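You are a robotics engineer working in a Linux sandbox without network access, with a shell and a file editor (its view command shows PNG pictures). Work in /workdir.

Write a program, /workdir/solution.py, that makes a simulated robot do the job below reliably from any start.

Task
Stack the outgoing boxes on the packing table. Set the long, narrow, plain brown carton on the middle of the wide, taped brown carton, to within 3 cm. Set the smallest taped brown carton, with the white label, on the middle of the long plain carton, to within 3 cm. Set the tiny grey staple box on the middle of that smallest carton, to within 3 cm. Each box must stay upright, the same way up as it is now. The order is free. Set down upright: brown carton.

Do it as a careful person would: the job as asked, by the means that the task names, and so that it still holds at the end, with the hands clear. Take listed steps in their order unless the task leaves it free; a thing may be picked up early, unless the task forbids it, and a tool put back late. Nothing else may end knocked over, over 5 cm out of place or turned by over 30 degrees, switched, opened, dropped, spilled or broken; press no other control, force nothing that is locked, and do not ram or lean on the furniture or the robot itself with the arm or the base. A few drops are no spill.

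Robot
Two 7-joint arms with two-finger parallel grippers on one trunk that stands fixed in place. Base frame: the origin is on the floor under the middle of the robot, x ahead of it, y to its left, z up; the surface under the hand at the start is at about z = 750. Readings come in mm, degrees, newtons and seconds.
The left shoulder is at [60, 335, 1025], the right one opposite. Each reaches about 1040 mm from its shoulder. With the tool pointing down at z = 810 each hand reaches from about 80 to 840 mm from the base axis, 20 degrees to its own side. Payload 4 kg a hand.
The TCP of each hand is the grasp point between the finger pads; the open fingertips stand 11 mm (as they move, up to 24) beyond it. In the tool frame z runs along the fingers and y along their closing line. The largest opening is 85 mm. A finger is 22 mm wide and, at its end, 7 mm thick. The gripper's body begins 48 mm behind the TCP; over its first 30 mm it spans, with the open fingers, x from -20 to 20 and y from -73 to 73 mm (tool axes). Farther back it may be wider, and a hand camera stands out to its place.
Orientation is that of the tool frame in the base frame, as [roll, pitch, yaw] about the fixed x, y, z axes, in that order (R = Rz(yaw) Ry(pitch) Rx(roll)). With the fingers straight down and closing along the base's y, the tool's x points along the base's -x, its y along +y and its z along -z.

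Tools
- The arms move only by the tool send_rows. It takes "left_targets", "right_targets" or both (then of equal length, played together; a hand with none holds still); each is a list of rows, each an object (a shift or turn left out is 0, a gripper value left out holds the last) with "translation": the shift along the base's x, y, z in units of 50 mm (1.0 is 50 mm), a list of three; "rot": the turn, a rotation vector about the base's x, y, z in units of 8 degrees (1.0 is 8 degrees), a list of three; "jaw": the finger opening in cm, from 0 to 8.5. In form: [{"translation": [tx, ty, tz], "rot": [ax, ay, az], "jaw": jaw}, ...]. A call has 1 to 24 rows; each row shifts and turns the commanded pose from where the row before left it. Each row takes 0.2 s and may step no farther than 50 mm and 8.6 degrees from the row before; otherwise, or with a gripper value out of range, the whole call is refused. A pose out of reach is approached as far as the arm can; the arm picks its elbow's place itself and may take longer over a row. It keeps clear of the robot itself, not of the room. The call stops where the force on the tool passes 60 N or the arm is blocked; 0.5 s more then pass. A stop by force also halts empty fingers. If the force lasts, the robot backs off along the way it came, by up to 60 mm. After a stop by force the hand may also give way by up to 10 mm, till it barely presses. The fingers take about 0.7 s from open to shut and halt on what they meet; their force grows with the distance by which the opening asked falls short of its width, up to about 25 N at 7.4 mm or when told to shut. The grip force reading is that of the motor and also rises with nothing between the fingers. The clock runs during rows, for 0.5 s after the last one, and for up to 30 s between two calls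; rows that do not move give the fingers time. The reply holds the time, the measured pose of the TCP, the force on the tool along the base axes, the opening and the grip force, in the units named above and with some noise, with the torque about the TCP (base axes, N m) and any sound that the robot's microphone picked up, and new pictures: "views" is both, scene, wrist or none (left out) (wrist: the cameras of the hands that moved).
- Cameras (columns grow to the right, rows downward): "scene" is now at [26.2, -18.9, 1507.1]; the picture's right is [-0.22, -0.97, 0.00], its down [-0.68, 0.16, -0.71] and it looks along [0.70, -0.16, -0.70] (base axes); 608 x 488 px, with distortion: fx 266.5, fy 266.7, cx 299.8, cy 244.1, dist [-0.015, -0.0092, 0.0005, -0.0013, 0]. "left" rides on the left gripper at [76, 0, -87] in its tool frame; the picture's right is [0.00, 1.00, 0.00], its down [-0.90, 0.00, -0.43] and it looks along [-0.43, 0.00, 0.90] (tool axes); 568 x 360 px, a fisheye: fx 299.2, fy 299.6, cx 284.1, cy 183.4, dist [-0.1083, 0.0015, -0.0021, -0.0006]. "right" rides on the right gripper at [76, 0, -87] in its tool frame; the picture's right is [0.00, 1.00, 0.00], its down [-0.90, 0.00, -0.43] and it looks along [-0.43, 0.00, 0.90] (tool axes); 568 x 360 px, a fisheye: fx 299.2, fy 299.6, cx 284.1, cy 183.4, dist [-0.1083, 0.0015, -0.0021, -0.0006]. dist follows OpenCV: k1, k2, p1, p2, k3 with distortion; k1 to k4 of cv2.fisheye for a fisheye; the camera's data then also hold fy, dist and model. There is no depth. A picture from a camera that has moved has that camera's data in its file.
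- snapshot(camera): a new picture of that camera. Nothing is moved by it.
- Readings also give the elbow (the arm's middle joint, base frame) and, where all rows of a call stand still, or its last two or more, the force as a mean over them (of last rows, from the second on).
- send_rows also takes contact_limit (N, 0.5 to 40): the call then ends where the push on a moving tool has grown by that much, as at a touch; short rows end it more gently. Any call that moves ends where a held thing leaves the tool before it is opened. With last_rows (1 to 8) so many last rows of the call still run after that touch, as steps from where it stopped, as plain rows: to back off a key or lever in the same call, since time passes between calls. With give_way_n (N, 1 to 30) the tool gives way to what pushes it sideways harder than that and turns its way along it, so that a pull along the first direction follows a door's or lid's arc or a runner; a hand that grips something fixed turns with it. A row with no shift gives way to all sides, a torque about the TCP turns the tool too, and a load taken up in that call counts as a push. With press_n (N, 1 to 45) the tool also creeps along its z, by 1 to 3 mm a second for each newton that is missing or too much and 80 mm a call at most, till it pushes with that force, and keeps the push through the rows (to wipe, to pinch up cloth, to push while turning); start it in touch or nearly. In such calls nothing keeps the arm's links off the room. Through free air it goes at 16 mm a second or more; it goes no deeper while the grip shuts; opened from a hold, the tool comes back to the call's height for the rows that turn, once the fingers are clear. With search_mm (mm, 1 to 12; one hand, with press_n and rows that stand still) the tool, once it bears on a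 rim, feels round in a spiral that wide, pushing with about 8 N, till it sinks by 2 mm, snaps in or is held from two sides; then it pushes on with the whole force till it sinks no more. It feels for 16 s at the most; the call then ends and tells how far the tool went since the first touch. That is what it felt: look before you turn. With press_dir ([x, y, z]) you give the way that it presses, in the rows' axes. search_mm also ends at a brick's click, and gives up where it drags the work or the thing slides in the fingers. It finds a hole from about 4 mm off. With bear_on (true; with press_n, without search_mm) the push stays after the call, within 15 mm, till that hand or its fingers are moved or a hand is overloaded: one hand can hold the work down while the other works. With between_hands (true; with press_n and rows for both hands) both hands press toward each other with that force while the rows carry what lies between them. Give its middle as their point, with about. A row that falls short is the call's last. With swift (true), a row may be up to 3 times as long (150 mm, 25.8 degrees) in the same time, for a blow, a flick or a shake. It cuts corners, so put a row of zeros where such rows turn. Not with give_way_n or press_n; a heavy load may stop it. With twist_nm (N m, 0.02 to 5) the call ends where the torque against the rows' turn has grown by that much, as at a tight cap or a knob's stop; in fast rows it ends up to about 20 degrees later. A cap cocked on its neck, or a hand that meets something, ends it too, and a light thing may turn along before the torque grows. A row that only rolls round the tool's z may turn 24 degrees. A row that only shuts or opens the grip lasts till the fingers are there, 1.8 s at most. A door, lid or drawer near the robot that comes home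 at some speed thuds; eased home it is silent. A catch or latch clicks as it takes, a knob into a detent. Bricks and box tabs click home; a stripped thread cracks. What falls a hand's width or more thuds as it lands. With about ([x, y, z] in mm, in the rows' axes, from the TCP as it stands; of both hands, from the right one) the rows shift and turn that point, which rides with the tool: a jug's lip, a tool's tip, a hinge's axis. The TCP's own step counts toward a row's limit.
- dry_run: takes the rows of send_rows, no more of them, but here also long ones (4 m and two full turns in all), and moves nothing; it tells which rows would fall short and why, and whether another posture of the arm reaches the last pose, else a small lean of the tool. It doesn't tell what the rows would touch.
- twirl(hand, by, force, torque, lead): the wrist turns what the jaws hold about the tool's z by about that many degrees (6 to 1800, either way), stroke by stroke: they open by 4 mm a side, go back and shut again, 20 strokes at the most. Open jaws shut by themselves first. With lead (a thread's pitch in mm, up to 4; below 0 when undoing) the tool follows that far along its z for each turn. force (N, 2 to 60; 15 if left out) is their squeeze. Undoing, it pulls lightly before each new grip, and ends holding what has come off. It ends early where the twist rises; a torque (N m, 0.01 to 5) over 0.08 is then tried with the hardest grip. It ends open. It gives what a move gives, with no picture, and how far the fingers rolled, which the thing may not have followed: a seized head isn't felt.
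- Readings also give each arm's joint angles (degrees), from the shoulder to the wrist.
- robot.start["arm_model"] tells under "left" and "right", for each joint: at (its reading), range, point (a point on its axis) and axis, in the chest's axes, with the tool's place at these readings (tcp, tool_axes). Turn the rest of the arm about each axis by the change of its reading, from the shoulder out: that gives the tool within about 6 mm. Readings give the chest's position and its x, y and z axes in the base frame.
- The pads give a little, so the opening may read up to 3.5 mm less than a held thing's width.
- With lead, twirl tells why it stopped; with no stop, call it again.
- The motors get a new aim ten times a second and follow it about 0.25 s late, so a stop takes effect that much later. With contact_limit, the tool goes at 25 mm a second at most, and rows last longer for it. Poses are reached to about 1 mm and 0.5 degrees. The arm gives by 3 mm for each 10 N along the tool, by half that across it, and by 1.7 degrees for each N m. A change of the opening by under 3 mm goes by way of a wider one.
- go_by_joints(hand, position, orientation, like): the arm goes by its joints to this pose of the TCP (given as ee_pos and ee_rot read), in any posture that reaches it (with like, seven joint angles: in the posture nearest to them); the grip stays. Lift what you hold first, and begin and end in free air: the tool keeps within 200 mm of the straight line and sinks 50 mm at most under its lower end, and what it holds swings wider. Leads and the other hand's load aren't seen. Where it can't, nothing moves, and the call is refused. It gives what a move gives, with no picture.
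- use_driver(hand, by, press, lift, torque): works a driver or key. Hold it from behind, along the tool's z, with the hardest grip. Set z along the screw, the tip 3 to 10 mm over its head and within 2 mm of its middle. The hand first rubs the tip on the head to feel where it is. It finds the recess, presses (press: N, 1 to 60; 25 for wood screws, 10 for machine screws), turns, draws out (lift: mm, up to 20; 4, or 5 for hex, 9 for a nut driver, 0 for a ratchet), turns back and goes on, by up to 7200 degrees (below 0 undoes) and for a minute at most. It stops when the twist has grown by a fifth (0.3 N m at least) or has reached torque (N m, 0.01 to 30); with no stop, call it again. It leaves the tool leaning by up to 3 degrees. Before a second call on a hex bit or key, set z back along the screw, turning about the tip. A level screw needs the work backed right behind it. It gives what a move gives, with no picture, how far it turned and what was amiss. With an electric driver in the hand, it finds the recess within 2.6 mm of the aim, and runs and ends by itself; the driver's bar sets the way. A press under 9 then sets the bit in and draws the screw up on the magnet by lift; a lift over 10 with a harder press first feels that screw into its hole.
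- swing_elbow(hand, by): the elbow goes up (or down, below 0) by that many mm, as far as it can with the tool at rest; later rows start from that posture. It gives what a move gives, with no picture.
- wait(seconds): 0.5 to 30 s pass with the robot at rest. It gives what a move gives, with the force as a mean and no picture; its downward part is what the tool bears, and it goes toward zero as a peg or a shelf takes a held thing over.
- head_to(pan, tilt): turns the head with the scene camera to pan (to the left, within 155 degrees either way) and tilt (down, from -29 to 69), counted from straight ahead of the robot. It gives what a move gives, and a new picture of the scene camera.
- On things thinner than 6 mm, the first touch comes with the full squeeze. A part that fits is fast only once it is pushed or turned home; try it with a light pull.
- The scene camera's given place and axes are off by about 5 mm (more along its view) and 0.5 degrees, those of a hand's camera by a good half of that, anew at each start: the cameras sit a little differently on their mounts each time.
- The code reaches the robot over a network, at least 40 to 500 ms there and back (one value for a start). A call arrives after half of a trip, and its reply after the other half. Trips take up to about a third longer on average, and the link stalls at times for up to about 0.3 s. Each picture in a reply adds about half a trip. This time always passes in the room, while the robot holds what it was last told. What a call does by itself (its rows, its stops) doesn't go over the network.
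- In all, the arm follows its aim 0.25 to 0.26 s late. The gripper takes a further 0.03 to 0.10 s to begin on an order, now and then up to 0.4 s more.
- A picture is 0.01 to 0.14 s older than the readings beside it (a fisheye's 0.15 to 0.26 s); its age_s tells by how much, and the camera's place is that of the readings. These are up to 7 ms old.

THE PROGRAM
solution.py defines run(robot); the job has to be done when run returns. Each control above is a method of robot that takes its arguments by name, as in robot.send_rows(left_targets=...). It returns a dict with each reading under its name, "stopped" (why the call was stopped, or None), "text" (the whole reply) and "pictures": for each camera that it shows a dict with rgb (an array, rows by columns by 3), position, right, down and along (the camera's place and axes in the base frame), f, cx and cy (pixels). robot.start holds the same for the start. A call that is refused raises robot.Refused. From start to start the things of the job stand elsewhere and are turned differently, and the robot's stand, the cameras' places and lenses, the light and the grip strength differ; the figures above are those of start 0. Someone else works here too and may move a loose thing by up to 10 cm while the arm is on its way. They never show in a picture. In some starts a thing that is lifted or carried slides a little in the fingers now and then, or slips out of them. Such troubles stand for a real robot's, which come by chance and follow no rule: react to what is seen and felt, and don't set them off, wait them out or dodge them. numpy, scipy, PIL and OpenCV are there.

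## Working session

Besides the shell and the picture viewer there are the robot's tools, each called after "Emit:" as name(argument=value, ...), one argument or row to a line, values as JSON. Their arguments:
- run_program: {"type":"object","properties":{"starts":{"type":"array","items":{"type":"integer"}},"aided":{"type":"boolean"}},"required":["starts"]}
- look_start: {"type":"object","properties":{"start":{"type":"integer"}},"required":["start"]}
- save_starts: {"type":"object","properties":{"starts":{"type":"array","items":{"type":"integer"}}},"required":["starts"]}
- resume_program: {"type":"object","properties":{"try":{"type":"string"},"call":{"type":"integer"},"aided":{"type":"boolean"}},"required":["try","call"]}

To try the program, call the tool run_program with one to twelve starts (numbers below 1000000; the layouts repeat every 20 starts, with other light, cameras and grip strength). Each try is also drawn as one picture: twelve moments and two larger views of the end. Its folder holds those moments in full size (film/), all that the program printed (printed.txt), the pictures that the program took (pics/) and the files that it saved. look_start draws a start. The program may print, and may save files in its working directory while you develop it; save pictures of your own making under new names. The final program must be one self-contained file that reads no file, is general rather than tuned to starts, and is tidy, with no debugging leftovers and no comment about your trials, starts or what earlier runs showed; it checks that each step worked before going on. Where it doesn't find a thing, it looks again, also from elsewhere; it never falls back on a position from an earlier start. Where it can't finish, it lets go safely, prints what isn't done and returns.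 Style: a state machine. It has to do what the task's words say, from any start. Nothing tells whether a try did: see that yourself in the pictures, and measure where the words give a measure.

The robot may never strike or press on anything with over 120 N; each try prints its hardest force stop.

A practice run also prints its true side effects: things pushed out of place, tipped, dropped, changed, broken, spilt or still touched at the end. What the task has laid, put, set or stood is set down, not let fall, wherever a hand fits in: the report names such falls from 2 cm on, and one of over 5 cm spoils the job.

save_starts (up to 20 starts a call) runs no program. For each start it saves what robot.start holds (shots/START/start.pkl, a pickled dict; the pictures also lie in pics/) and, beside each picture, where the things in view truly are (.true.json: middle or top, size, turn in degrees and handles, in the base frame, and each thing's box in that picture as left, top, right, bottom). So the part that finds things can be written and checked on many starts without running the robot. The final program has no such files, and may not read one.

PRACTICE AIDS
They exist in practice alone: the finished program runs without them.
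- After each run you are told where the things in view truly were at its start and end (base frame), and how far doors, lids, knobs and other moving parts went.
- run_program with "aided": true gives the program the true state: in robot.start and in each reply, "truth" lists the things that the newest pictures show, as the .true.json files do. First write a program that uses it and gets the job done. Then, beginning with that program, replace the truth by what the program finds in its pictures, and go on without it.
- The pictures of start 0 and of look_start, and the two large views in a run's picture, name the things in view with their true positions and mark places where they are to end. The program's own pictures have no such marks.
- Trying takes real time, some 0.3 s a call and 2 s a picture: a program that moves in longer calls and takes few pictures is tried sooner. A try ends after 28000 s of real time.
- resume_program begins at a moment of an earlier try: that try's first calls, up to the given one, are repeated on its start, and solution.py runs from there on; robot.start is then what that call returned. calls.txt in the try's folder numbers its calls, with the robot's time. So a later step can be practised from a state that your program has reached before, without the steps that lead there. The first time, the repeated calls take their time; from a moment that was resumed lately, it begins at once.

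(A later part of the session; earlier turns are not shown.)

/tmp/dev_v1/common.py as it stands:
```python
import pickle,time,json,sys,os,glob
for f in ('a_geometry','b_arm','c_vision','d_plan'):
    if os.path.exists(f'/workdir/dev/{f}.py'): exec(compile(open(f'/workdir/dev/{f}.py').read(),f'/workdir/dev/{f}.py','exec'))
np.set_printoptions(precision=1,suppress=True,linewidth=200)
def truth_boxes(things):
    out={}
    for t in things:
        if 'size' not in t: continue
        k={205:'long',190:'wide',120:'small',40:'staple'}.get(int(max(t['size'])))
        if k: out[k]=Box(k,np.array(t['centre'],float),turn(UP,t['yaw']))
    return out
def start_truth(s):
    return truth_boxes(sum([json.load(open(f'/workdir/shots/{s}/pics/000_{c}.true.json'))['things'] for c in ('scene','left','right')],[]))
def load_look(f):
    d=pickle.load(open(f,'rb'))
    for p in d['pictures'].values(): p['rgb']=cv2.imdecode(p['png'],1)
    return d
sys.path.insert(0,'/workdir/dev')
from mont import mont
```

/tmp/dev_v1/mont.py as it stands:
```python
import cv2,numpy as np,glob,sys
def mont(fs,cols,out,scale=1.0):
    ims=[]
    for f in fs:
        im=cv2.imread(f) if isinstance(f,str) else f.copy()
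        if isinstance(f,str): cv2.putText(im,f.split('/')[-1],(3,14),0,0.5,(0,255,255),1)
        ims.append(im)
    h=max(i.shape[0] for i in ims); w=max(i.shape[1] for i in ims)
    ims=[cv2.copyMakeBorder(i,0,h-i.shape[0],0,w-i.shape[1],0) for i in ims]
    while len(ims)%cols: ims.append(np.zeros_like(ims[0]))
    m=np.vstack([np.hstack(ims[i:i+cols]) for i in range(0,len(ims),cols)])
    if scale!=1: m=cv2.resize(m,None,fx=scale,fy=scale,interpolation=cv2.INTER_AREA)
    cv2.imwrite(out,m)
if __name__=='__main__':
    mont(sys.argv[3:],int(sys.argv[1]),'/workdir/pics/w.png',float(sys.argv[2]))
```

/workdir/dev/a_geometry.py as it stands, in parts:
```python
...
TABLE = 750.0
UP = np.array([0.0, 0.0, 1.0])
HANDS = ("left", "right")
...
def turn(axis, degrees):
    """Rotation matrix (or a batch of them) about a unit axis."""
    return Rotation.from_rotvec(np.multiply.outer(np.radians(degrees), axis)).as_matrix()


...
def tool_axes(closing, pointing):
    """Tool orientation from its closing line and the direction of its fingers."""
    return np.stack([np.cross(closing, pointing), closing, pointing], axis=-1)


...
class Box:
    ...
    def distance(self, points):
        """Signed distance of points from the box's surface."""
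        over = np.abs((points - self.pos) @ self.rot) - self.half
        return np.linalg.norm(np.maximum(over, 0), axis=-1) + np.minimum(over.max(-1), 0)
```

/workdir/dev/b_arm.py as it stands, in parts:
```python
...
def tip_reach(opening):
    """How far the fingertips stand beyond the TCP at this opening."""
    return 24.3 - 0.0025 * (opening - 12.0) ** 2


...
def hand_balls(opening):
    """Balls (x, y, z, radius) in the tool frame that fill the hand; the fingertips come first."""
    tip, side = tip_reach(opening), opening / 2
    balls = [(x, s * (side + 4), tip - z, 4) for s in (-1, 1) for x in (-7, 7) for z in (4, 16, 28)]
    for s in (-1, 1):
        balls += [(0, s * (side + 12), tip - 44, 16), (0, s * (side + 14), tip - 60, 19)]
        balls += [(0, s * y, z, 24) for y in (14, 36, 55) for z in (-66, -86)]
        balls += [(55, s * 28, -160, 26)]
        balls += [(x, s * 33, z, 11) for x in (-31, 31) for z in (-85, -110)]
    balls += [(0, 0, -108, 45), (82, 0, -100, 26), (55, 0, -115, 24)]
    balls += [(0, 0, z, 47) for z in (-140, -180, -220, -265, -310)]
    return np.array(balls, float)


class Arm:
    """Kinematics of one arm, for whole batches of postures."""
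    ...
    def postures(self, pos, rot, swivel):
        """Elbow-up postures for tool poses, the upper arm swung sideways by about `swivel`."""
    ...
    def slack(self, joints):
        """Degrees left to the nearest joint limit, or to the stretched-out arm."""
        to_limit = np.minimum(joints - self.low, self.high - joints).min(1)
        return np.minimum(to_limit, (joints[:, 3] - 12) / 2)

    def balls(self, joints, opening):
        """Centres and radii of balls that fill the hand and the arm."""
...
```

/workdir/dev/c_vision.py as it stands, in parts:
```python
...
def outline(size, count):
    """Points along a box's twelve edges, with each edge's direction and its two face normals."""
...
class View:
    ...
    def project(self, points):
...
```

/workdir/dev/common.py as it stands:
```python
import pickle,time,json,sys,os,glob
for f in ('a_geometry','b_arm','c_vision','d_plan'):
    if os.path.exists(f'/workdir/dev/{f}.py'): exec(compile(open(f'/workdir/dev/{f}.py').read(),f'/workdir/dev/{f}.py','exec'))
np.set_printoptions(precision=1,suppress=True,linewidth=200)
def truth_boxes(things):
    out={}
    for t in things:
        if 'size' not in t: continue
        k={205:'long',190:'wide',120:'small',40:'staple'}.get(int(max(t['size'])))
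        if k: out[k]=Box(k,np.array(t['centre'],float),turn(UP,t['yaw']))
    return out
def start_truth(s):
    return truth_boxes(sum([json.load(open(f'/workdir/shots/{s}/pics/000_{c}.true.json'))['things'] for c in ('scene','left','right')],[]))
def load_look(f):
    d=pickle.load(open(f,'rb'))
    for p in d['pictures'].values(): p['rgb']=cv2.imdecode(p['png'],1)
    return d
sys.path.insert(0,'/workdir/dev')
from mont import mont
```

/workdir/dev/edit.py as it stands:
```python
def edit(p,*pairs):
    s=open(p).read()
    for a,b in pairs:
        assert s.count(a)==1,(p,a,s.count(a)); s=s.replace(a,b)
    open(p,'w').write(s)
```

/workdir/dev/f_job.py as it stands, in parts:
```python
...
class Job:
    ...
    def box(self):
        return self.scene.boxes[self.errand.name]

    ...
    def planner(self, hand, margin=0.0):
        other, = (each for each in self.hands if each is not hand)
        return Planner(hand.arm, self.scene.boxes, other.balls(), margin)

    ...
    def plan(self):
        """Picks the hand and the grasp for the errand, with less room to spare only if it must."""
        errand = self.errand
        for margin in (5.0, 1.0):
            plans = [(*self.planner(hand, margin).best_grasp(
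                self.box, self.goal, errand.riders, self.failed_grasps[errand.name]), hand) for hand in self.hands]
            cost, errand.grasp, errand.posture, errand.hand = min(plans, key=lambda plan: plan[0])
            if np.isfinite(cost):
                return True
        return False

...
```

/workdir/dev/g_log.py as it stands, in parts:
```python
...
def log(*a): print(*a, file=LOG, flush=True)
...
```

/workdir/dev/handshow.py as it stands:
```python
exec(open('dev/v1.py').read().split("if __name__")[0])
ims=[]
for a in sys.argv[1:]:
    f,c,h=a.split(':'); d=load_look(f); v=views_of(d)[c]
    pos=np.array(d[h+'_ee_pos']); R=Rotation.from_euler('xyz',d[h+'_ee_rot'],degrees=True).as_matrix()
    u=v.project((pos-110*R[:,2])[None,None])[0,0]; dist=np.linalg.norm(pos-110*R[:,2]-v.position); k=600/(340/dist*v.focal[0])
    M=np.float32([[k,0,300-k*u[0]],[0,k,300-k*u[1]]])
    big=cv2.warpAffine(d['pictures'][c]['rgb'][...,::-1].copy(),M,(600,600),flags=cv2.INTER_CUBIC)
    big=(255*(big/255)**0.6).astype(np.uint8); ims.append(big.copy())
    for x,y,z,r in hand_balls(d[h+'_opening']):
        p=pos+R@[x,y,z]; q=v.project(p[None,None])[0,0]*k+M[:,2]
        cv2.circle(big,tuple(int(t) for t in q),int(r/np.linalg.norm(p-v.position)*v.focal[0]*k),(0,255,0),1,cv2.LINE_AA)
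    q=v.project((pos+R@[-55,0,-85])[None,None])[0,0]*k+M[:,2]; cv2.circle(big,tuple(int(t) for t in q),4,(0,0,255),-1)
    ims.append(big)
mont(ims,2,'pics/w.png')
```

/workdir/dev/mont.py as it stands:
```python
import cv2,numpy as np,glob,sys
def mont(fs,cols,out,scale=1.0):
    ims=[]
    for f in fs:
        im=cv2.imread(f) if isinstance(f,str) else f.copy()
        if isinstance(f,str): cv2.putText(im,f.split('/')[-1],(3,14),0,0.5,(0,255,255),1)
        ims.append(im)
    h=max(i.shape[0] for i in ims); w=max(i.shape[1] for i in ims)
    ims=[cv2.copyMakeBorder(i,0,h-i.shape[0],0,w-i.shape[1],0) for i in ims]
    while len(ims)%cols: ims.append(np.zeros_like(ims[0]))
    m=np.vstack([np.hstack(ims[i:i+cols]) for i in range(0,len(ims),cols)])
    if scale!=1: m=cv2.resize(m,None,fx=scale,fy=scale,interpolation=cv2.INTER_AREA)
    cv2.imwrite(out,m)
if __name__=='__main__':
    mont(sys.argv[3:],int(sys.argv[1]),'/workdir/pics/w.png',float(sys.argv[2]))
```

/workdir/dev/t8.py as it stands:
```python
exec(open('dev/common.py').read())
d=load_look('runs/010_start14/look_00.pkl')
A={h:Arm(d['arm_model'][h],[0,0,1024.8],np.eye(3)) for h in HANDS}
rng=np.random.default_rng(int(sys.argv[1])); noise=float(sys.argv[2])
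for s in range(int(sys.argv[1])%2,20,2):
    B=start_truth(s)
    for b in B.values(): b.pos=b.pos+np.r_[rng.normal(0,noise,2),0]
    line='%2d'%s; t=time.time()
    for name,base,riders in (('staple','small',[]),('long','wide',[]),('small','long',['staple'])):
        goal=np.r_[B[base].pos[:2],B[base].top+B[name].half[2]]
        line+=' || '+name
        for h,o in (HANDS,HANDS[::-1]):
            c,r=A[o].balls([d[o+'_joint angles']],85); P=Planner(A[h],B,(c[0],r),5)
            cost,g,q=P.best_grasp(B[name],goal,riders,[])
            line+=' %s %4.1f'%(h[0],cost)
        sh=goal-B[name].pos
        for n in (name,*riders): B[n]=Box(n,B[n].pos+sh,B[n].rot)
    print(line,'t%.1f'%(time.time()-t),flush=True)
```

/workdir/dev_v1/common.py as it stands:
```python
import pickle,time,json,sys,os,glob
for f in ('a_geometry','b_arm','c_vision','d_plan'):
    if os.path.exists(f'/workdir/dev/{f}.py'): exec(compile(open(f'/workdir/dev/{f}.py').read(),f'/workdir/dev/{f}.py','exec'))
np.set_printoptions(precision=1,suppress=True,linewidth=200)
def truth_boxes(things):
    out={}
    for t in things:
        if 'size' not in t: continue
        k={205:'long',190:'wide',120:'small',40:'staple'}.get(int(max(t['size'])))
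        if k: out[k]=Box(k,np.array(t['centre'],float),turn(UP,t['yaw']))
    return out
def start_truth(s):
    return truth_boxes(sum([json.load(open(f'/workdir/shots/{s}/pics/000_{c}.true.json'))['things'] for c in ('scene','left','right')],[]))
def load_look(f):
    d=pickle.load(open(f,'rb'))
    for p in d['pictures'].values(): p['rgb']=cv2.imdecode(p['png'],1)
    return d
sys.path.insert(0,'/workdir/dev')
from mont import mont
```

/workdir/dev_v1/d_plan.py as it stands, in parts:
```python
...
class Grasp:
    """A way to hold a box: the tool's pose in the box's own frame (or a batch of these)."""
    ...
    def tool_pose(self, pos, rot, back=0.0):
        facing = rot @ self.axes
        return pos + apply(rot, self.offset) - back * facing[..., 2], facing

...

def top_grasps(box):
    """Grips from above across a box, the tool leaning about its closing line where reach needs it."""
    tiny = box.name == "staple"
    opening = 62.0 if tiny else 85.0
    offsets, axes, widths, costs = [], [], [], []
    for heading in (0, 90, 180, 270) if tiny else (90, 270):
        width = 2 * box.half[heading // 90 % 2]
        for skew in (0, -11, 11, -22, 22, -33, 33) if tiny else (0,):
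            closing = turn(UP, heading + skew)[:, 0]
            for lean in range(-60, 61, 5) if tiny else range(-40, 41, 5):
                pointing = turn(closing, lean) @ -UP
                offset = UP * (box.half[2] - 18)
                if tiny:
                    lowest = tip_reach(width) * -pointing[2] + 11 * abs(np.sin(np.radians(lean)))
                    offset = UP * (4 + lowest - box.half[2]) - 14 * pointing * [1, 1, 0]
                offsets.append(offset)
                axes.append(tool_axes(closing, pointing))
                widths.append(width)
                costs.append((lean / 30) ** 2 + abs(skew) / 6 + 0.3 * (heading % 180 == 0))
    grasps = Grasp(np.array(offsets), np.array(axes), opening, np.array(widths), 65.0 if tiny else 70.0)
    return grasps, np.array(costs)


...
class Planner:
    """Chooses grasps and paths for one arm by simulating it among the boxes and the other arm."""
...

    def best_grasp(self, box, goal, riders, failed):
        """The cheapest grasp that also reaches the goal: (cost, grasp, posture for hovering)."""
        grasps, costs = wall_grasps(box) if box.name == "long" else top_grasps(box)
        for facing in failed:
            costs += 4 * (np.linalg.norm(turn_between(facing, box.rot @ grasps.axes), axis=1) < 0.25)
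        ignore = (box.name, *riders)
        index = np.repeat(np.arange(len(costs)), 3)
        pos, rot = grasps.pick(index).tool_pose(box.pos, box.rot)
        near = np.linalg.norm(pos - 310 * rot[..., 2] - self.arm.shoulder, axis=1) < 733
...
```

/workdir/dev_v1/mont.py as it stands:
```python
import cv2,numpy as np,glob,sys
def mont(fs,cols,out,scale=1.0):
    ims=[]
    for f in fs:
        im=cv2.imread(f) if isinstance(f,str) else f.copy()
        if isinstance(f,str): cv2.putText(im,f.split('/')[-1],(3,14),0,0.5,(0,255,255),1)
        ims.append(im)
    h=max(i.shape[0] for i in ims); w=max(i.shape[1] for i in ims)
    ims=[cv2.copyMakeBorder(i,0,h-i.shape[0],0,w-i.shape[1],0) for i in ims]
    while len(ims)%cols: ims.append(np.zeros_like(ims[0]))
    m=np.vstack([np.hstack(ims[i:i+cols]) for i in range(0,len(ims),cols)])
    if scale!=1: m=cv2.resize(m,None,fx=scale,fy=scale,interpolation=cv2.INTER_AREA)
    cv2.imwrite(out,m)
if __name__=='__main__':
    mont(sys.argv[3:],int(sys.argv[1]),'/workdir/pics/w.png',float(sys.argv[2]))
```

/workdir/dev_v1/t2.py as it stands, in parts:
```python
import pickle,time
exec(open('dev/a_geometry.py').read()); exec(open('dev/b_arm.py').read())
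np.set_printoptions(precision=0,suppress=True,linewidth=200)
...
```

View /workdir/pics/w.png

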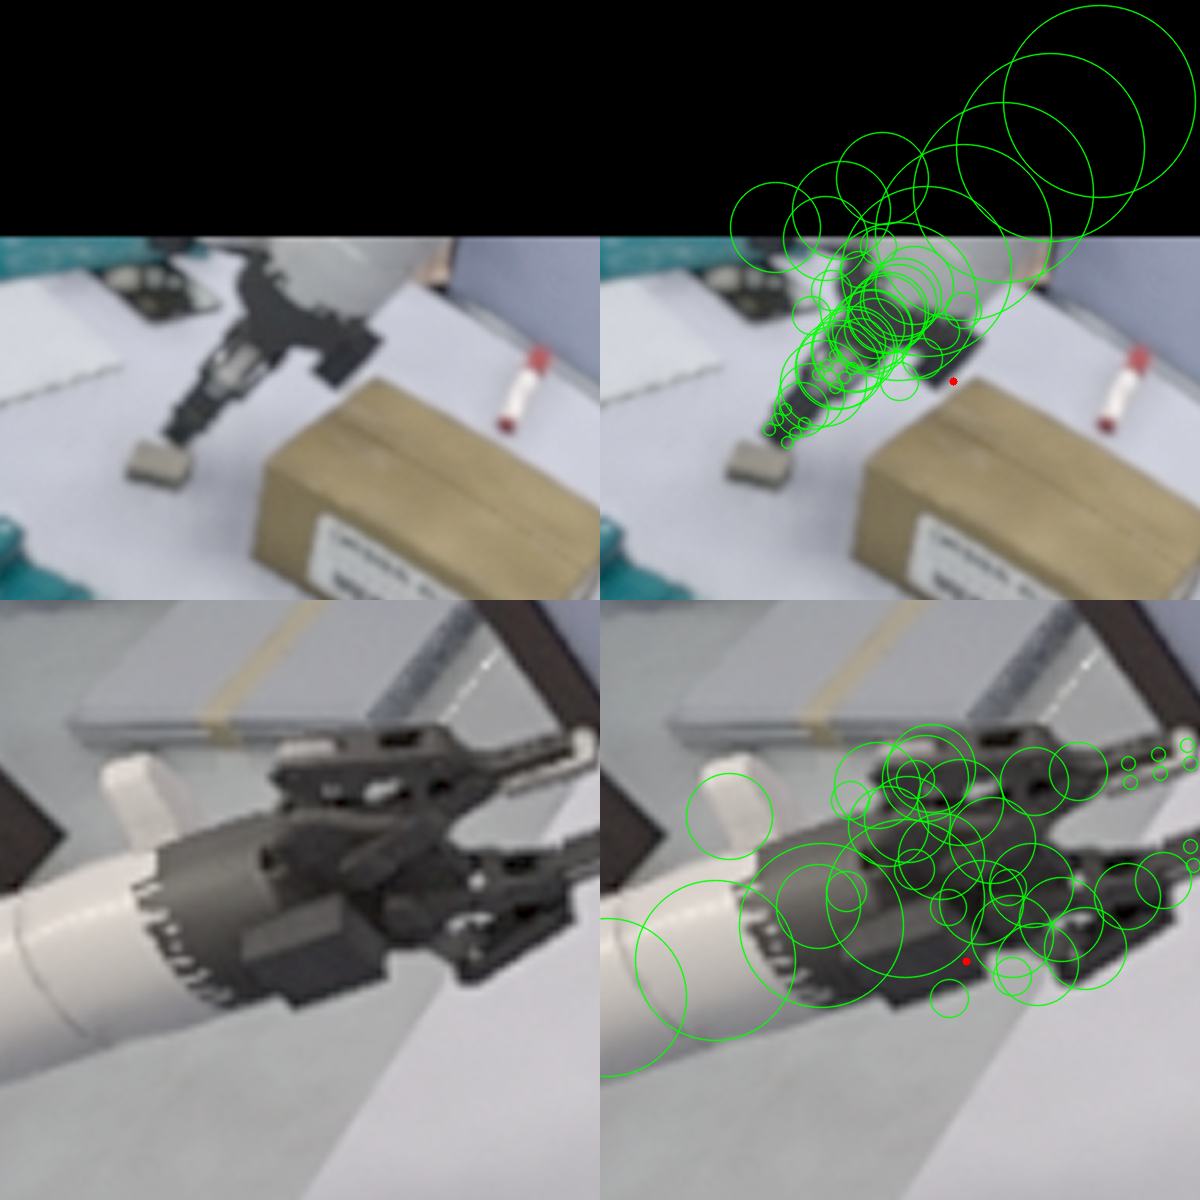

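```bash
cd /workdir; python3 - <<'EOF'
exec(open('dev/edit.py').read())
edit('dev/b_arm.py',("        balls += [(x, s * 33, z, 11) for x in (-31, 31) for z in (-85, -110)]\n","        balls += [(-47, s * 10, z, 14) for z in (-94, -122)]\n"))
edit('dev/handshow.py',("    for x,y,z,r in hand_balls(d[h+'_opening']):","""    uv=v.project((outline((22.,34.,50.),12)[0]+[-46,0,-109])@R.T+pos).reshape(12,-1,2)*k+M[:,2]
    cv2.polylines(big,[(p*8).astype(np.int32) for p in uv],False,(0,255,255),1,cv2.LINE_AA,3)
    for x,y,z,r in [b for b in hand_balls(d[h+'_opening']) if b[0]<-40]:"""))
EOF
python3 dev/handshow.py runs/016_start334/look_02.pkl:left:right runs/016_start334/look_10.pkl:scene:left
(python3 dev/t8.py 0 0 > /tmp/a0 & python3 dev/t8.py 1 0 > /tmp/a1; wait); sort -n /tmp/a0 /tmp/a1
```

```text
 0 || staple l 11.4 r  3.9 || long l -0.0 r  inf || small l  3.2 r  0.0 t15.4
 1 || staple l  4.5 r  3.7 || long l -0.0 r  inf || small l  inf r  0.0 t7.9
 2 || staple l  4.9 r  6.2 || long l -0.0 r  inf || small l  inf r  0.1 t13.9
 3 || staple l  4.6 r  4.5 || long l -0.0 r  inf || small l  1.2 r  0.0 t11.6
 4 || staple l  6.3 r  5.5 || long l -0.0 r  inf || small l  5.8 r  0.0 t18.4
 5 || staple l  4.5 r  4.6 || long l -0.0 r  inf || small l  1.4 r  0.0 t14.2
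 6 || staple l  5.8 r  3.6 || long l  0.0 r  inf || small l  2.5 r  0.9 t7.7
 7 || staple l  4.1 r  4.2 || long l -0.0 r  inf || small l  7.9 r  0.0 t11.9
 8 || staple l  3.7 r  5.9 || long l -0.0 r  inf || small l  6.7 r  6.2 t16.1
 9 || staple l  inf r  8.5 || long l -0.0 r  inf || small l  1.3 r  0.2 t29.7
10 || staple l  8.5 r  7.1 || long l  0.1 r  inf || small l  inf r  0.0 t15.8
11 || staple l  5.5 r  4.3 || long l -0.0 r  inf || small l  inf r  0.0 t7.9
12 || staple l  3.6 r  4.3 || long l -0.0 r  inf || small l  0.0 r  0.0 t11.0
13 || staple l  4.5 r  8.6 || long l -0.0 r  inf || small l  2.3 r  0.3 t15.8
14 || staple l 15.5 r  inf || long l  0.0 r  inf || small l  inf r  0.6 t7.6
15 || staple l  inf r  7.7 || long l  0.0 r  inf || small l  1.0 r  0.4 t13.1
16 || staple l  9.2 r  5.4 || long l  0.0 r  inf || small l  9.2 r  0.3 t18.4
17 || staple l  inf r  inf || long l -0.0 r  inf || small l  inf r  0.0 t6.6
18 || staple l  5.8 r  4.1 || long l  0.1 r  inf || small l  6.6 r  0.0 t11.8
19 || staple l  inf r  9.6 || long l  0.0 r  inf || small l  0.5 r  0.9 t13.8
```

View /workdir/pics/w.png

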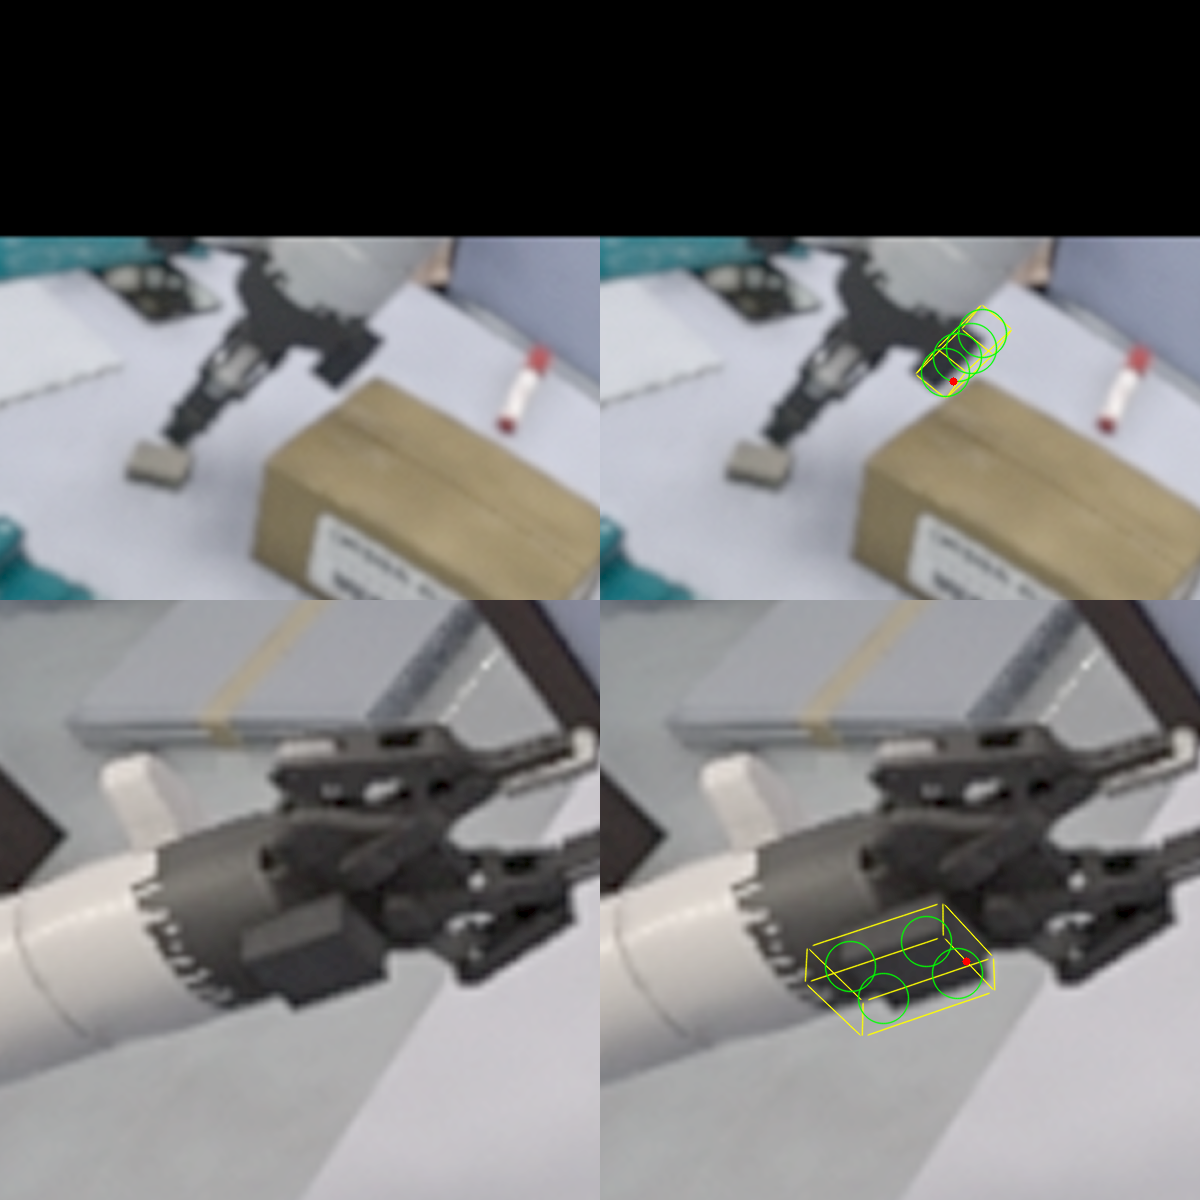

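```bash
cd /workdir; cat > dev/t9.py <<'EOF'
exec(open('dev/common.py').read()); import re
num=lambda s:[float(x) for x in re.findall(r'-?\d+\.?\d*',s)]
def block(xo,hy,z0,z1): return np.stack(np.meshgrid([xo,-35],np.linspace(-hy,hy,16),np.linspace(z0,z1,16)),-1).reshape(-1,3)
rows=[]
for run in sorted(sum([glob.glob('runs/0%s_*'%n) for n in ('05','06','07','09','10','11','13','14','15','16')],[])):
    if not os.path.exists(run+'/log.txt'): continue
    L=open(run+'/log.txt').read().split('\n')
    for i,l in enumerate(L):
        if l.startswith('GRIP staple'):
            lk=[x for x in L[:i] if ' look ' in x]
            if not lk: continue
            sends=[x for x in L[i+1:i+5] if ' send ' in x]
            d=pickle.load(open(run+'/look_%s.pkl'%lk[-1].split()[1],'rb')); T=truth_boxes(d['truth'])
            if 'wide' not in T or len(sends)<2: continue
            h={'l':'left','r':'right'}[sends[1].split()[2]]; pos=np.array(num(sends[1])[1:4]); R=Rotation.from_euler('xyz',d[h+'_ee_rot'],degrees=True).as_matrix()
            b=hand_balls(62); gaps=T['wide'].distance(pos+b[:,:3]@R.T)-b[:,3]
            rows.append((T['wide'].distance(pos+block(-52,15,-84,-120)@R.T).min(),gaps[b[:,0]<-40].min(),gaps[b[:,0]>-40].min(),run[5:],h,'STOPPED' if 'stopped' in sends[1] else ''))
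for r in sorted(rows)[:26]: print('block %.1f balls %.1f rest %.1f %s %s %s'%r)
EOF
python3 dev/t9.py
```

```text
block 0.1 balls -7.2 rest 10.4 011_start54 right 
block 0.8 balls -2.0 rest 10.8 013_start214 right STOPPED
block 1.0 balls -1.8 rest 9.5 013_start214 right STOPPED
block 1.1 balls -6.0 rest 11.5 011_start34 right 
block 1.2 balls -1.6 rest 14.0 016_start334 right STOPPED
block 5.7 balls -1.2 rest 17.6 009_start19 right 
block 6.2 balls -1.0 rest 17.8 010_start19 right 
block 6.9 balls -0.5 rest 18.2 009_start19 right 
block 7.5 balls 4.2 rest 13.3 011_start37 right 
block 7.8 balls 4.7 rest 17.3 013_start217 right 
block 8.2 balls 5.0 rest 13.3 016_start317 right 
block 8.4 balls 5.1 rest 12.2 009_start17 right 
block 8.4 balls 5.2 rest 12.6 009_start9 right 
block 8.5 balls 3.3 rest 20.9 015_start10 right 
block 8.5 balls 5.3 rest 11.7 010_start9 right 
block 8.6 balls 6.1 rest 21.3 009_start3 left 
block 8.7 balls 3.0 rest 20.7 016_start310 right 
block 8.8 balls 3.6 rest 21.4 014_start10 right 
block 8.9 balls 5.6 rest 12.9 009_start17 right 
block 9.1 balls 5.8 rest 12.6 010_start17 right 
block 9.4 balls 6.1 rest 14.3 016_start337 right 
block 9.5 balls 2.3 rest 21.1 013_start219 right 
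block 10.1 balls 2.5 rest 20.9 011_start39 right 
block 11.0 balls 3.0 rest 21.8 016_start319 right 
block 13.2 balls 9.7 rest 18.1 011_start29 right 
block 13.5 balls 9.8 rest 16.9 016_start309 right 
```

```bash
cd /workdir; python3 - <<'EOF'
exec(open('dev/edit.py').read())
edit('dev/b_arm.py',("        balls += [(-47, s * 10, z, 14) for z in (-94, -122)]\n","        balls += [(-46, s * 9, z, 8) for z in (-90, -102, -114)]\n"))
EOF
cat > dev/t10.py <<'EOF'
exec(open('dev/common.py').read())
d=load_look('runs/010_start14/look_00.pkl')
A={h:Arm(d['arm_model'][h],[0,0,1024.8],np.eye(3)) for h in HANDS}
rng=np.random.default_rng(int(sys.argv[1])); N=int(sys.argv[2])
for s in map(int,sys.argv[3:]):
    out=[]
    for k in range(N):
        B=start_truth(s); common=rng.normal(0,4,2)
        for b in B.values(): b.pos=b.pos+np.r_[common+rng.normal(0,3,2),0]; b.rot=turn(UP,rng.normal(0,1.5))@b.rot
        T=start_truth(s); goal=np.r_[B['small'].pos[:2],819]; res='NONE'
        for m in (5,1):
            plans=[]
            for h,o in (HANDS,HANDS[::-1]):
                c,r=A[o].balls([d[o+'_joint angles']],85); plans.append((*Planner(A[h],B,(c[0],r),m).best_grasp(B['staple'],goal,[],[]),h))
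            cost,g,q,h=min(plans,key=lambda p:p[0])
            if g:
                pos,R=g.tool_pose(T['staple'].pos,T['staple'].rot); b=hand_balls(62)
                gap=(T['wide'].distance(pos+b[:,:3]@R.T)-b[:,3]).min()
                res='%s/m%d/c%.0f/gap%.0f/z%.0f'%(h[0],m,cost,gap,pos[2]); break
        out.append(res)
    print(s,' '.join(out),flush=True)
EOF
(python3 dev/t10.py 0 10 17 9 15 > /tmp/a0 & python3 dev/t10.py 1 10 14 19 10 > /tmp/a1; wait); cat /tmp/a0 /tmp/a1
```

```text
17 r/m5/c9/gap7/z779 r/m5/c9/gap7/z779 r/m5/c9/gap7/z779 r/m5/c9/gap7/z779 r/m5/c9/gap7/z779 r/m5/c9/gap7/z779 r/m5/c9/gap7/z779 r/m5/c9/gap7/z779 r/m5/c9/gap7/z779 r/m5/c9/gap7/z779
9 r/m5/c8/gap8/z778 r/m5/c7/gap8/z778 r/m5/c9/gap12/z778 r/m5/c9/gap8/z778 r/m5/c9/gap12/z778 r/m5/c9/gap12/z778 r/m5/c8/gap8/z778 r/m5/c7/gap15/z777 r/m5/c9/gap12/z778 r/m5/c9/gap8/z778
15 r/m5/c9/gap33/z778 r/m5/c7/gap18/z778 r/m5/c7/gap14/z780 r/m5/c8/gap13/z780 r/m5/c8/gap16/z779 r/m5/c7/gap14/z780 r/m5/c8/gap21/z778 r/m5/c9/gap14/z780 r/m5/c5/gap14/z780 r/m5/c8/gap13/z780
14 l/m5/c17/gap17/z775 l/m5/c15/gap17/z775 l/m5/c21/gap17/z775 l/m5/c16/gap17/z775 l/m5/c17/gap17/z775 NONE l/m5/c18/gap17/z775 l/m5/c17/gap17/z775 l/m5/c12/gap0/z775 l/m5/c15/gap17/z775
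19 r/m5/c9/gap14/z780 r/m5/c9/gap8/z780 r/m5/c9/gap8/z780 r/m5/c11/gap35/z778 r/m5/c10/gap23/z777 r/m5/c7/gap8/z780 r/m5/c8/gap14/z780 r/m5/c7/gap8/z780 r/m5/c9/gap14/z780 r/m5/c9/gap20/z778
10 r/m5/c8/gap9/z780 r/m5/c8/gap9/z780 r/m5/c6/gap9/z780 r/m5/c6/gap19/z779 r/m5/c8/gap19/z779 r/m5/c7/gap19/z779 r/m5/c7/gap19/z779 r/m5/c7/gap19/z779 r/m5/c7/gap9/z780 r/m5/c8/gap19/z779
```

```bash
cd /workdir; cat > dev/t11.py <<'EOF'
exec(open('dev/common.py').read())
d=load_look('runs/010_start14/look_00.pkl')
A={h:Arm(d['arm_model'][h],[0,0,1024.8],np.eye(3)) for h in HANDS}
B=start_truth(14); box=B['staple']; box.pos=box.pos+[float(sys.argv[1]),float(sys.argv[2]),0]
for h,o in (HANDS,HANDS[::-1]):
    c,r=A[o].balls([d[o+'_joint angles']],85); P=Planner(A[h],B,(c[0],r),1)
    print(h,'rows: heading of the lean; columns: lean 15..70; cell = gap/slack')
    for head in range(-100,101,10):
        row='%4d skew %3d '%(head,(head-box.yaw+45)%90-45)
        for lean in range(15,71,5):
            pointing=turn(UP,head)@turn(np.array([0,-1.,0]),lean)@-UP; closing=np.cross(turn(UP,head)[:,0],UP)
            R=tool_axes(closing,pointing); low=tip_reach(35)*-pointing[2]+11*abs(np.sin(np.radians(lean)))
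            pos=box.pos+UP*(4+low-9)-14*pointing*[1,1,0]
            q,miss=A[h].postures(np.tile(pos,(3,1)),np.tile(R,(3,1,1)),np.array([-25,0,25]))
            cs,rs=A[h].balls(q,62); gap=(B['wide'].distance(cs)-rs).min(1); tg=3*(cs[:,12:,2]-rs[12:]-TABLE).min(1)-10; sl=A[h].slack(q)
            k=np.argmax(np.where(miss<2,np.minimum(np.minimum(gap,tg),2*sl),-999))
            row+=' %3d/%-3d'%(min(gap[k],tg[k]),sl[k]) if miss[k]<2 and min(gap[k],tg[k])>-6 else '    .   '
        print(row)
EOF
python3 dev/t11.py 0 0
```

```text
left rows: heading of the lean; columns: lean 15..70; cell = gap/slack
-100 skew -40     .       .       .       .       .       .       .       .       .       .       .       .   
 -90 skew -30     .       .       .       .       .       .       .       .       .       .       .       .   
 -80 skew -20     .       .       .       .       .       .       .       .       .       .       .       .   
 -70 skew -10     .       .       .       .       .       .      9/0    11/4    13/6    15/8    17/8    -4/8  
 -60 skew   0     .       .       .       .     -1/0    -1/7    -2/11   -2/14   -1/16    0/17    1/18   -4/18 
 -50 skew  10     .       .       .     -1/0      .       .       .       .       .       .       .       .   
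 -40 skew  20     .       .       .     -2/6      .       .       .       .       .       .       .       .   
 -30 skew  30     .       .      3/-6   -1/8      .       .       .       .       .       .       .       .   
 -20 skew  40     .       .      6/-5    1/8      .       .       .       .       .       .       .       .   
 -10 skew -40     .       .       .       .       .       .       .       .       .       .       .       .   
   0 skew -30     .       .       .       .       .       .       .       .       .       .       .       .   
  10 skew -20     .       .       .       .       .       .       .       .       .       .       .       .   
  20 skew -10     .       .       .       .       .       .       .       .       .       .       .       .   
  30 skew   0     .       .       .       .       .       .       .       .       .       .       .       .   
  40 skew  10     .       .       .       .       .       .       .       .       .       .       .       .   
  50 skew  20     .       .       .       .       .       .       .       .       .       .       .       .   
  60 skew  30     .       .       .       .       .       .       .       .       .       .       .       .   
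  70 skew  40     .       .       .       .       .       .       .       .       .       .       .       .   
  80 skew -40     .       .       .       .       .       .       .       .       .       .       .       .   
  90 skew -30     .       .       .       .       .       .       .       .       .       .       .       .   
 100 skew -20     .       .       .       .       .       .       .       .       .       .       .       .   
right rows: heading of the lean; columns: lean 15..70; cell = gap/slack
-100 skew -40     .       .       .       .       .       .       .       .       .       .       .       .   
 -90 skew -30     .       .       .       .       .       .       .       .       .       .       .       .   
 -80 skew -20     .       .       .       .       .       .       .       .       .       .       .       .   
 -70 skew -10     .       .       .       .       .       .       .       .       .       .       .       .   
 -60 skew   0     .       .       .       .       .       .       .       .       .       .       .       .   
 -50 skew  10     .       .       .       .       .       .       .       .       .       .       .       .   
 -40 skew  20     .       .       .       .       .       .       .       .       .       .       .       .   
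 -30 skew  30     .       .       .       .       .       .       .       .       .       .       .       .   
 -20 skew  40     .       .       .      1/-1     .       .       .       .       .       .       .       .   
 -10 skew -40     .       .      1/-2     .       .       .       .       .       .       .       .       .   
   0 skew -30     .       .      0/4      .       .       .       .       .       .       .       .       .   
  10 skew -20     .       .      0/7      .       .       .       .       .       .       .       .       .   
  20 skew -10     .       .      0/8      .       .       .       .       .       .       .       .       .   
  30 skew   0     .       .      1/7      .       .       .       .       .       .       .       .       .   
  40 skew  10     .       .      6/5    -2/12     .       .       .       .       .       .       .       .   
  50 skew  20     .       .      4/-1   -2/8      .       .       .       .       .       .       .       .   
  60 skew  30     .       .       .     -2/0      .       .       .       .       .       .       .       .   
  70 skew  40     .       .       .       .       .       .       .       .       .       .       .       .   
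  80 skew -40     .       .       .       .       .       .       .       .       .       .       .       .   
  90 skew -30     .       .       .       .       .       .       .       .       .       .       .       .   
 100 skew -20     .       .       .       .       .       .       .       .       .       .       .       .   
```

```bash
cd /workdir; (python3 dev/t10.py 2 24 14 > /tmp/a0 & python3 dev/t10.py 3 24 14 > /tmp/a1; wait); cat /tmp/a0 /tmp/a1 | sed 's#/z7..##g'; for f in runs/0*_start{14,34,54,214,314,334}/log.txt; do [ -f $f ] && grep -m1 " look 00" $f | sed 's/| lo [^|]*| sm [^|]*//' | cut -c1-120; done
```

```text
14 l/m5/c18/gap17 l/m5/c13/gap0 l/m5/c15/gap17 l/m5/c14/gap17 l/m5/c15/gap17 l/m5/c15/gap17 l/m5/c16/gap17 l/m5/c16/gap17 l/m5/c19/gap17 l/m5/c17/gap17 l/m5/c16/gap17 l/m5/c14/gap17 l/m5/c16/gap0 l/m5/c14/gap17 l/m5/c17/gap17 l/m5/c16/gap0 l/m5/c18/gap17 l/m5/c15/gap17 l/m5/c15/gap17 l/m5/c14/gap17 r/m5/c12/gap-2 l/m5/c19/gap17 r/m5/c14/gap2 r/m5/c14/gap2
14 l/m5/c16/gap0 l/m5/c14/gap17 l/m5/c15/gap17 l/m5/c17/gap17 l/m5/c20/gap17 l/m5/c15/gap17 l/m5/c14/gap17 l/m5/c14/gap17 l/m5/c13/gap17 l/m5/c15/gap17 l/m5/c14/gap0 r/m5/c13/gap2 l/m5/c15/gap17 l/m5/c18/gap17 l/m5/c15/gap17 l/m5/c16/gap17 l/m5/c14/gap17 l/m5/c14/gap17 l/m5/c18/gap17 r/m1/c15/gap-2 l/m5/c15/gap17 l/m5/c17/gap17 r/m5/c12/gap2 l/m5/c16/gap17
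   look 00 | wi [677. -95. 798.] y-171 q0.62 s6 e5 | st [857. -33. 759.] y-151 q0.61 s8 e3  cpu 5.9
   look 00 | wi [677. -95. 798.] y-171 q0.59 s6 e5 | st [857. -33. 759.] y-152 q0.58 s8 e3  cpu 5.1
   look 00 | wi [676. -91. 798.] y-172 q0.60 s7 e7 | st [855. -26. 759.] y-150 q0.59 s8 e7  cpu 7.0
   look 00 | wi [675. -94. 798.] y-172 q0.59 s7 e5 | st [855. -31. 759.] y-150 q0.58 s9 e2  cpu 5.3
   look 00 | wi [675. -98. 798.] y-172 q0.61 s6 e2 | st [854. -33. 759.] y-147 q0.58 s8 e0  cpu 6.5
   look 00 | wi [680. -93. 798.] y8 q0.64 s6 e8 | st [861. -28. 759.] y31 q0.60 s7 e9  cpu 7.4
   look 00 | wi [676. -94. 798.] y8 q0.59 s6 e5 | st [854. -31. 759.] y31 q0.57 s9 e2  cpu 6.7
```

```bash
cd /workdir; python3 - <<'EOF'
exec(open('dev/edit.py').read())
edit('dev/d_plan.py',
("def top_grasps(box):","def top_grasps(box, fine):"),
("""        for skew in (0, -11, 11, -22, 22, -33, 33) if tiny else (0,):
""","""        for skew in np.linspace(-33, 33, 19 if fine else 7) if tiny else (0,):
"""),
("""            for lean in range(-60, 61, 5) if tiny else range(-40, 41, 5):
""","""            for lean in np.arange(-most_lean, most_lean + 1, 2.5 if fine else 5):
"""),
("""    opening = 62.0 if tiny else 85.0
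""","""    opening, standoff, most_lean = (62.0, 65.0, 60) if tiny else (85.0, 70.0, 40)
"""),
("""    grasps = Grasp(np.array(offsets), np.array(axes), opening, np.array(widths), 65.0 if tiny else 70.0)
    return grasps, np.array(costs)
""","""    return Grasp(np.array(offsets), np.array(axes), opening, np.array(widths), standoff), np.array(costs)
"""),
("def best_grasp(self, box, goal, riders, failed):","def best_grasp(self, box, goal, riders, failed, fine=False):"),
("top_grasps(box)\n","top_grasps(box, fine)\n"))
edit('dev/f_job.py',
('''with less room to spare only if it must."""''','''searching finer and closer only if it must."""'''),
("for margin in (5.0, 1.0):","for margin, fine in ((5.0, False), (4.0, True), (1.0, True)):"),
("""            plans = [(*self.planner(hand, margin).best_grasp(
                self.box, self.goal, errand.riders, self.failed_grasps[errand.name]), hand) for hand in self.hands]
""","""            plans = [(*self.planner(hand, margin).best_grasp(self.box, self.goal, errand.riders, failed, fine), hand)
                     for hand in self.hands]
"""),
("""        errand = self.errand
        for margin, fine""","""        errand, failed = self.errand, self.failed_grasps[self.errand.name]
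        for margin, fine"""))
edit('dev/t10.py',("for m in (5,1):","t=time.time()\n        for m,fine in ((5,False),(1,False),(4,True),(1,True)):"),("goal,[],[]),h))","goal,[],[],fine),h))"),
("res='%s/m%d/c%.0f/gap%.0f/z%.0f'%(h[0],m,cost,gap,pos[2]); break","res='%s/m%d%s/gap%.0f'%(h[0],m,'F%.0fs'%(time.time()-t) if fine else '',gap); break"),
("common=rng.normal(0,4,2)","common=rng.normal(0,7,2)"),("rng.normal(0,3,2)","rng.normal(0,5,2)"))
EOF
(python3 dev/t10.py 2 24 14 17 > /tmp/a0 & python3 dev/t10.py 3 24 14 19 > /tmp/a1; wait); cat /tmp/a0 /tmp/a1
```

```text
14 l/m5/gap17 l/m5/gap-1 l/m5/gap17 l/m5/gap17 l/m5/gap17 l/m5/gap0 r/m5/gap7 l/m5/gap17 l/m1/gap17 l/m5/gap17 l/m5/gap17 l/m5/gap17 r/m5/gap-2 l/m5/gap17 l/m5/gap17 l/m5/gap0 l/m5/gap17 l/m5/gap17 l/m5/gap17 l/m5/gap17 r/m5/gap-7 l/m5/gap17 r/m5/gap-2 r/m5/gap-2
17 r/m5/gap7 r/m5/gap7 r/m5/gap7 r/m5/gap7 r/m5/gap7 r/m5/gap7 r/m5/gap7 r/m5/gap7 r/m5/gap7 r/m5/gap7 r/m5/gap7 r/m5/gap7 r/m5/gap7 r/m5/gap7 r/m5/gap7 r/m5/gap7 r/m5/gap7 r/m5/gap7 r/m5/gap7 r/m5/gap7 r/m5/gap7 r/m5/gap7 r/m5/gap7 r/m5/gap7
14 l/m5/gap0 r/m5/gap2 l/m5/gap17 l/m5/gap17 r/m5/gap2 r/m5/gap-2 l/m5/gap17 l/m5/gap0 l/m5/gap17 l/m5/gap0 r/m5/gap2 r/m5/gap-2 r/m5/gap-2 l/m5/gap17 l/m5/gap17 l/m5/gap17 l/m5/gap17 l/m5/gap17 r/m5/gap-2 r/m5/gap-2 l/m5/gap17 l/m5/gap17 r/m5/gap2 r/m5/gap7
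19 r/m5/gap16 r/m5/gap8 r/m5/gap16 r/m5/gap20 r/m5/gap20 r/m5/gap26 r/m5/gap17 r/m5/gap16 r/m5/gap14 r/m5/gap14 r/m5/gap16 r/m5/gap17 r/m5/gap8 r/m5/gap8 r/m5/gap20 r/m5/gap8 r/m5/gap23 r/m5/gap16 r/m5/gap8 r/m5/gap8 r/m5/gap7 r/m5/gap14 r/m5/gap8 r/m5/gap35
```

```bash
cd /workdir; ls; ls dev; cat dev/build.sh; wc -l dev/*.py
```

```text
dev
dev_v1
pics
runs
shots
show_truth.py
solution.py
start0
a_geometry.py
b_arm.py
base.py
build.sh
c_vision.py
common.py
crop.py
d_plan.py
e_hand.py
edit.py
events.py
exp.sh
f_aided.py
f_job.py
g_log.py
h_exp.py
handshow.py
kin.py
mont.py
show.py
slips.py
t1.py
t10.py
t11.py
t2.py
t3.py
t4.py
t5.py
t6.py
t7.py
t8.py
t9.py
v1.py
v10.py
v11.py
v2.py
v3.py
v4.py
v5.py
v5s.py
v6.py
v7.py
v7s.py
v8.py
v8s.py
v9.py
cd /workdir/dev; cat a_geometry.py b_arm.py c_vision.py d_plan.py e_hand.py f_job.py > ../solution.py
[ "$1" = final ] || cat g_log.py >> ../solution.py
cd ..; python3 -c "import ast;ast.parse(open('solution.py').read())"; wc -l solution.py
   90 dev/a_geometry.py
   90 dev/b_arm.py
   39 dev/base.py
  277 dev/c_vision.py
   19 dev/common.py
    9 dev/crop.py
  190 dev/d_plan.py
  176 dev/e_hand.py
    5 dev/edit.py
   15 dev/events.py
  113 dev/f_aided.py
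  266 dev/f_job.py
   71 dev/g_log.py
   48 dev/h_exp.py
   17 dev/handshow.py
   34 dev/kin.py
   15 dev/mont.py
   21 dev/show.py
   22 dev/slips.py
   22 dev/t1.py
   22 dev/t10.py
   18 dev/t11.py
   13 dev/t2.py
   24 dev/t3.py
   14 dev/t4.py
    8 dev/t5.py
   19 dev/t6.py
   15 dev/t7.py
   18 dev/t8.py
   18 dev/t9.py
   19 dev/v1.py
   17 dev/v10.py
   13 dev/v11.py
   21 dev/v2.py
   13 dev/v3.py
   15 dev/v4.py
   22 dev/v5.py
    8 dev/v5s.py
   21 dev/v6.py
   20 dev/v7.py
    8 dev/v7s.py
   18 dev/v8.py
    6 dev/v8s.py
   10 dev/v9.py
 1919 total
```

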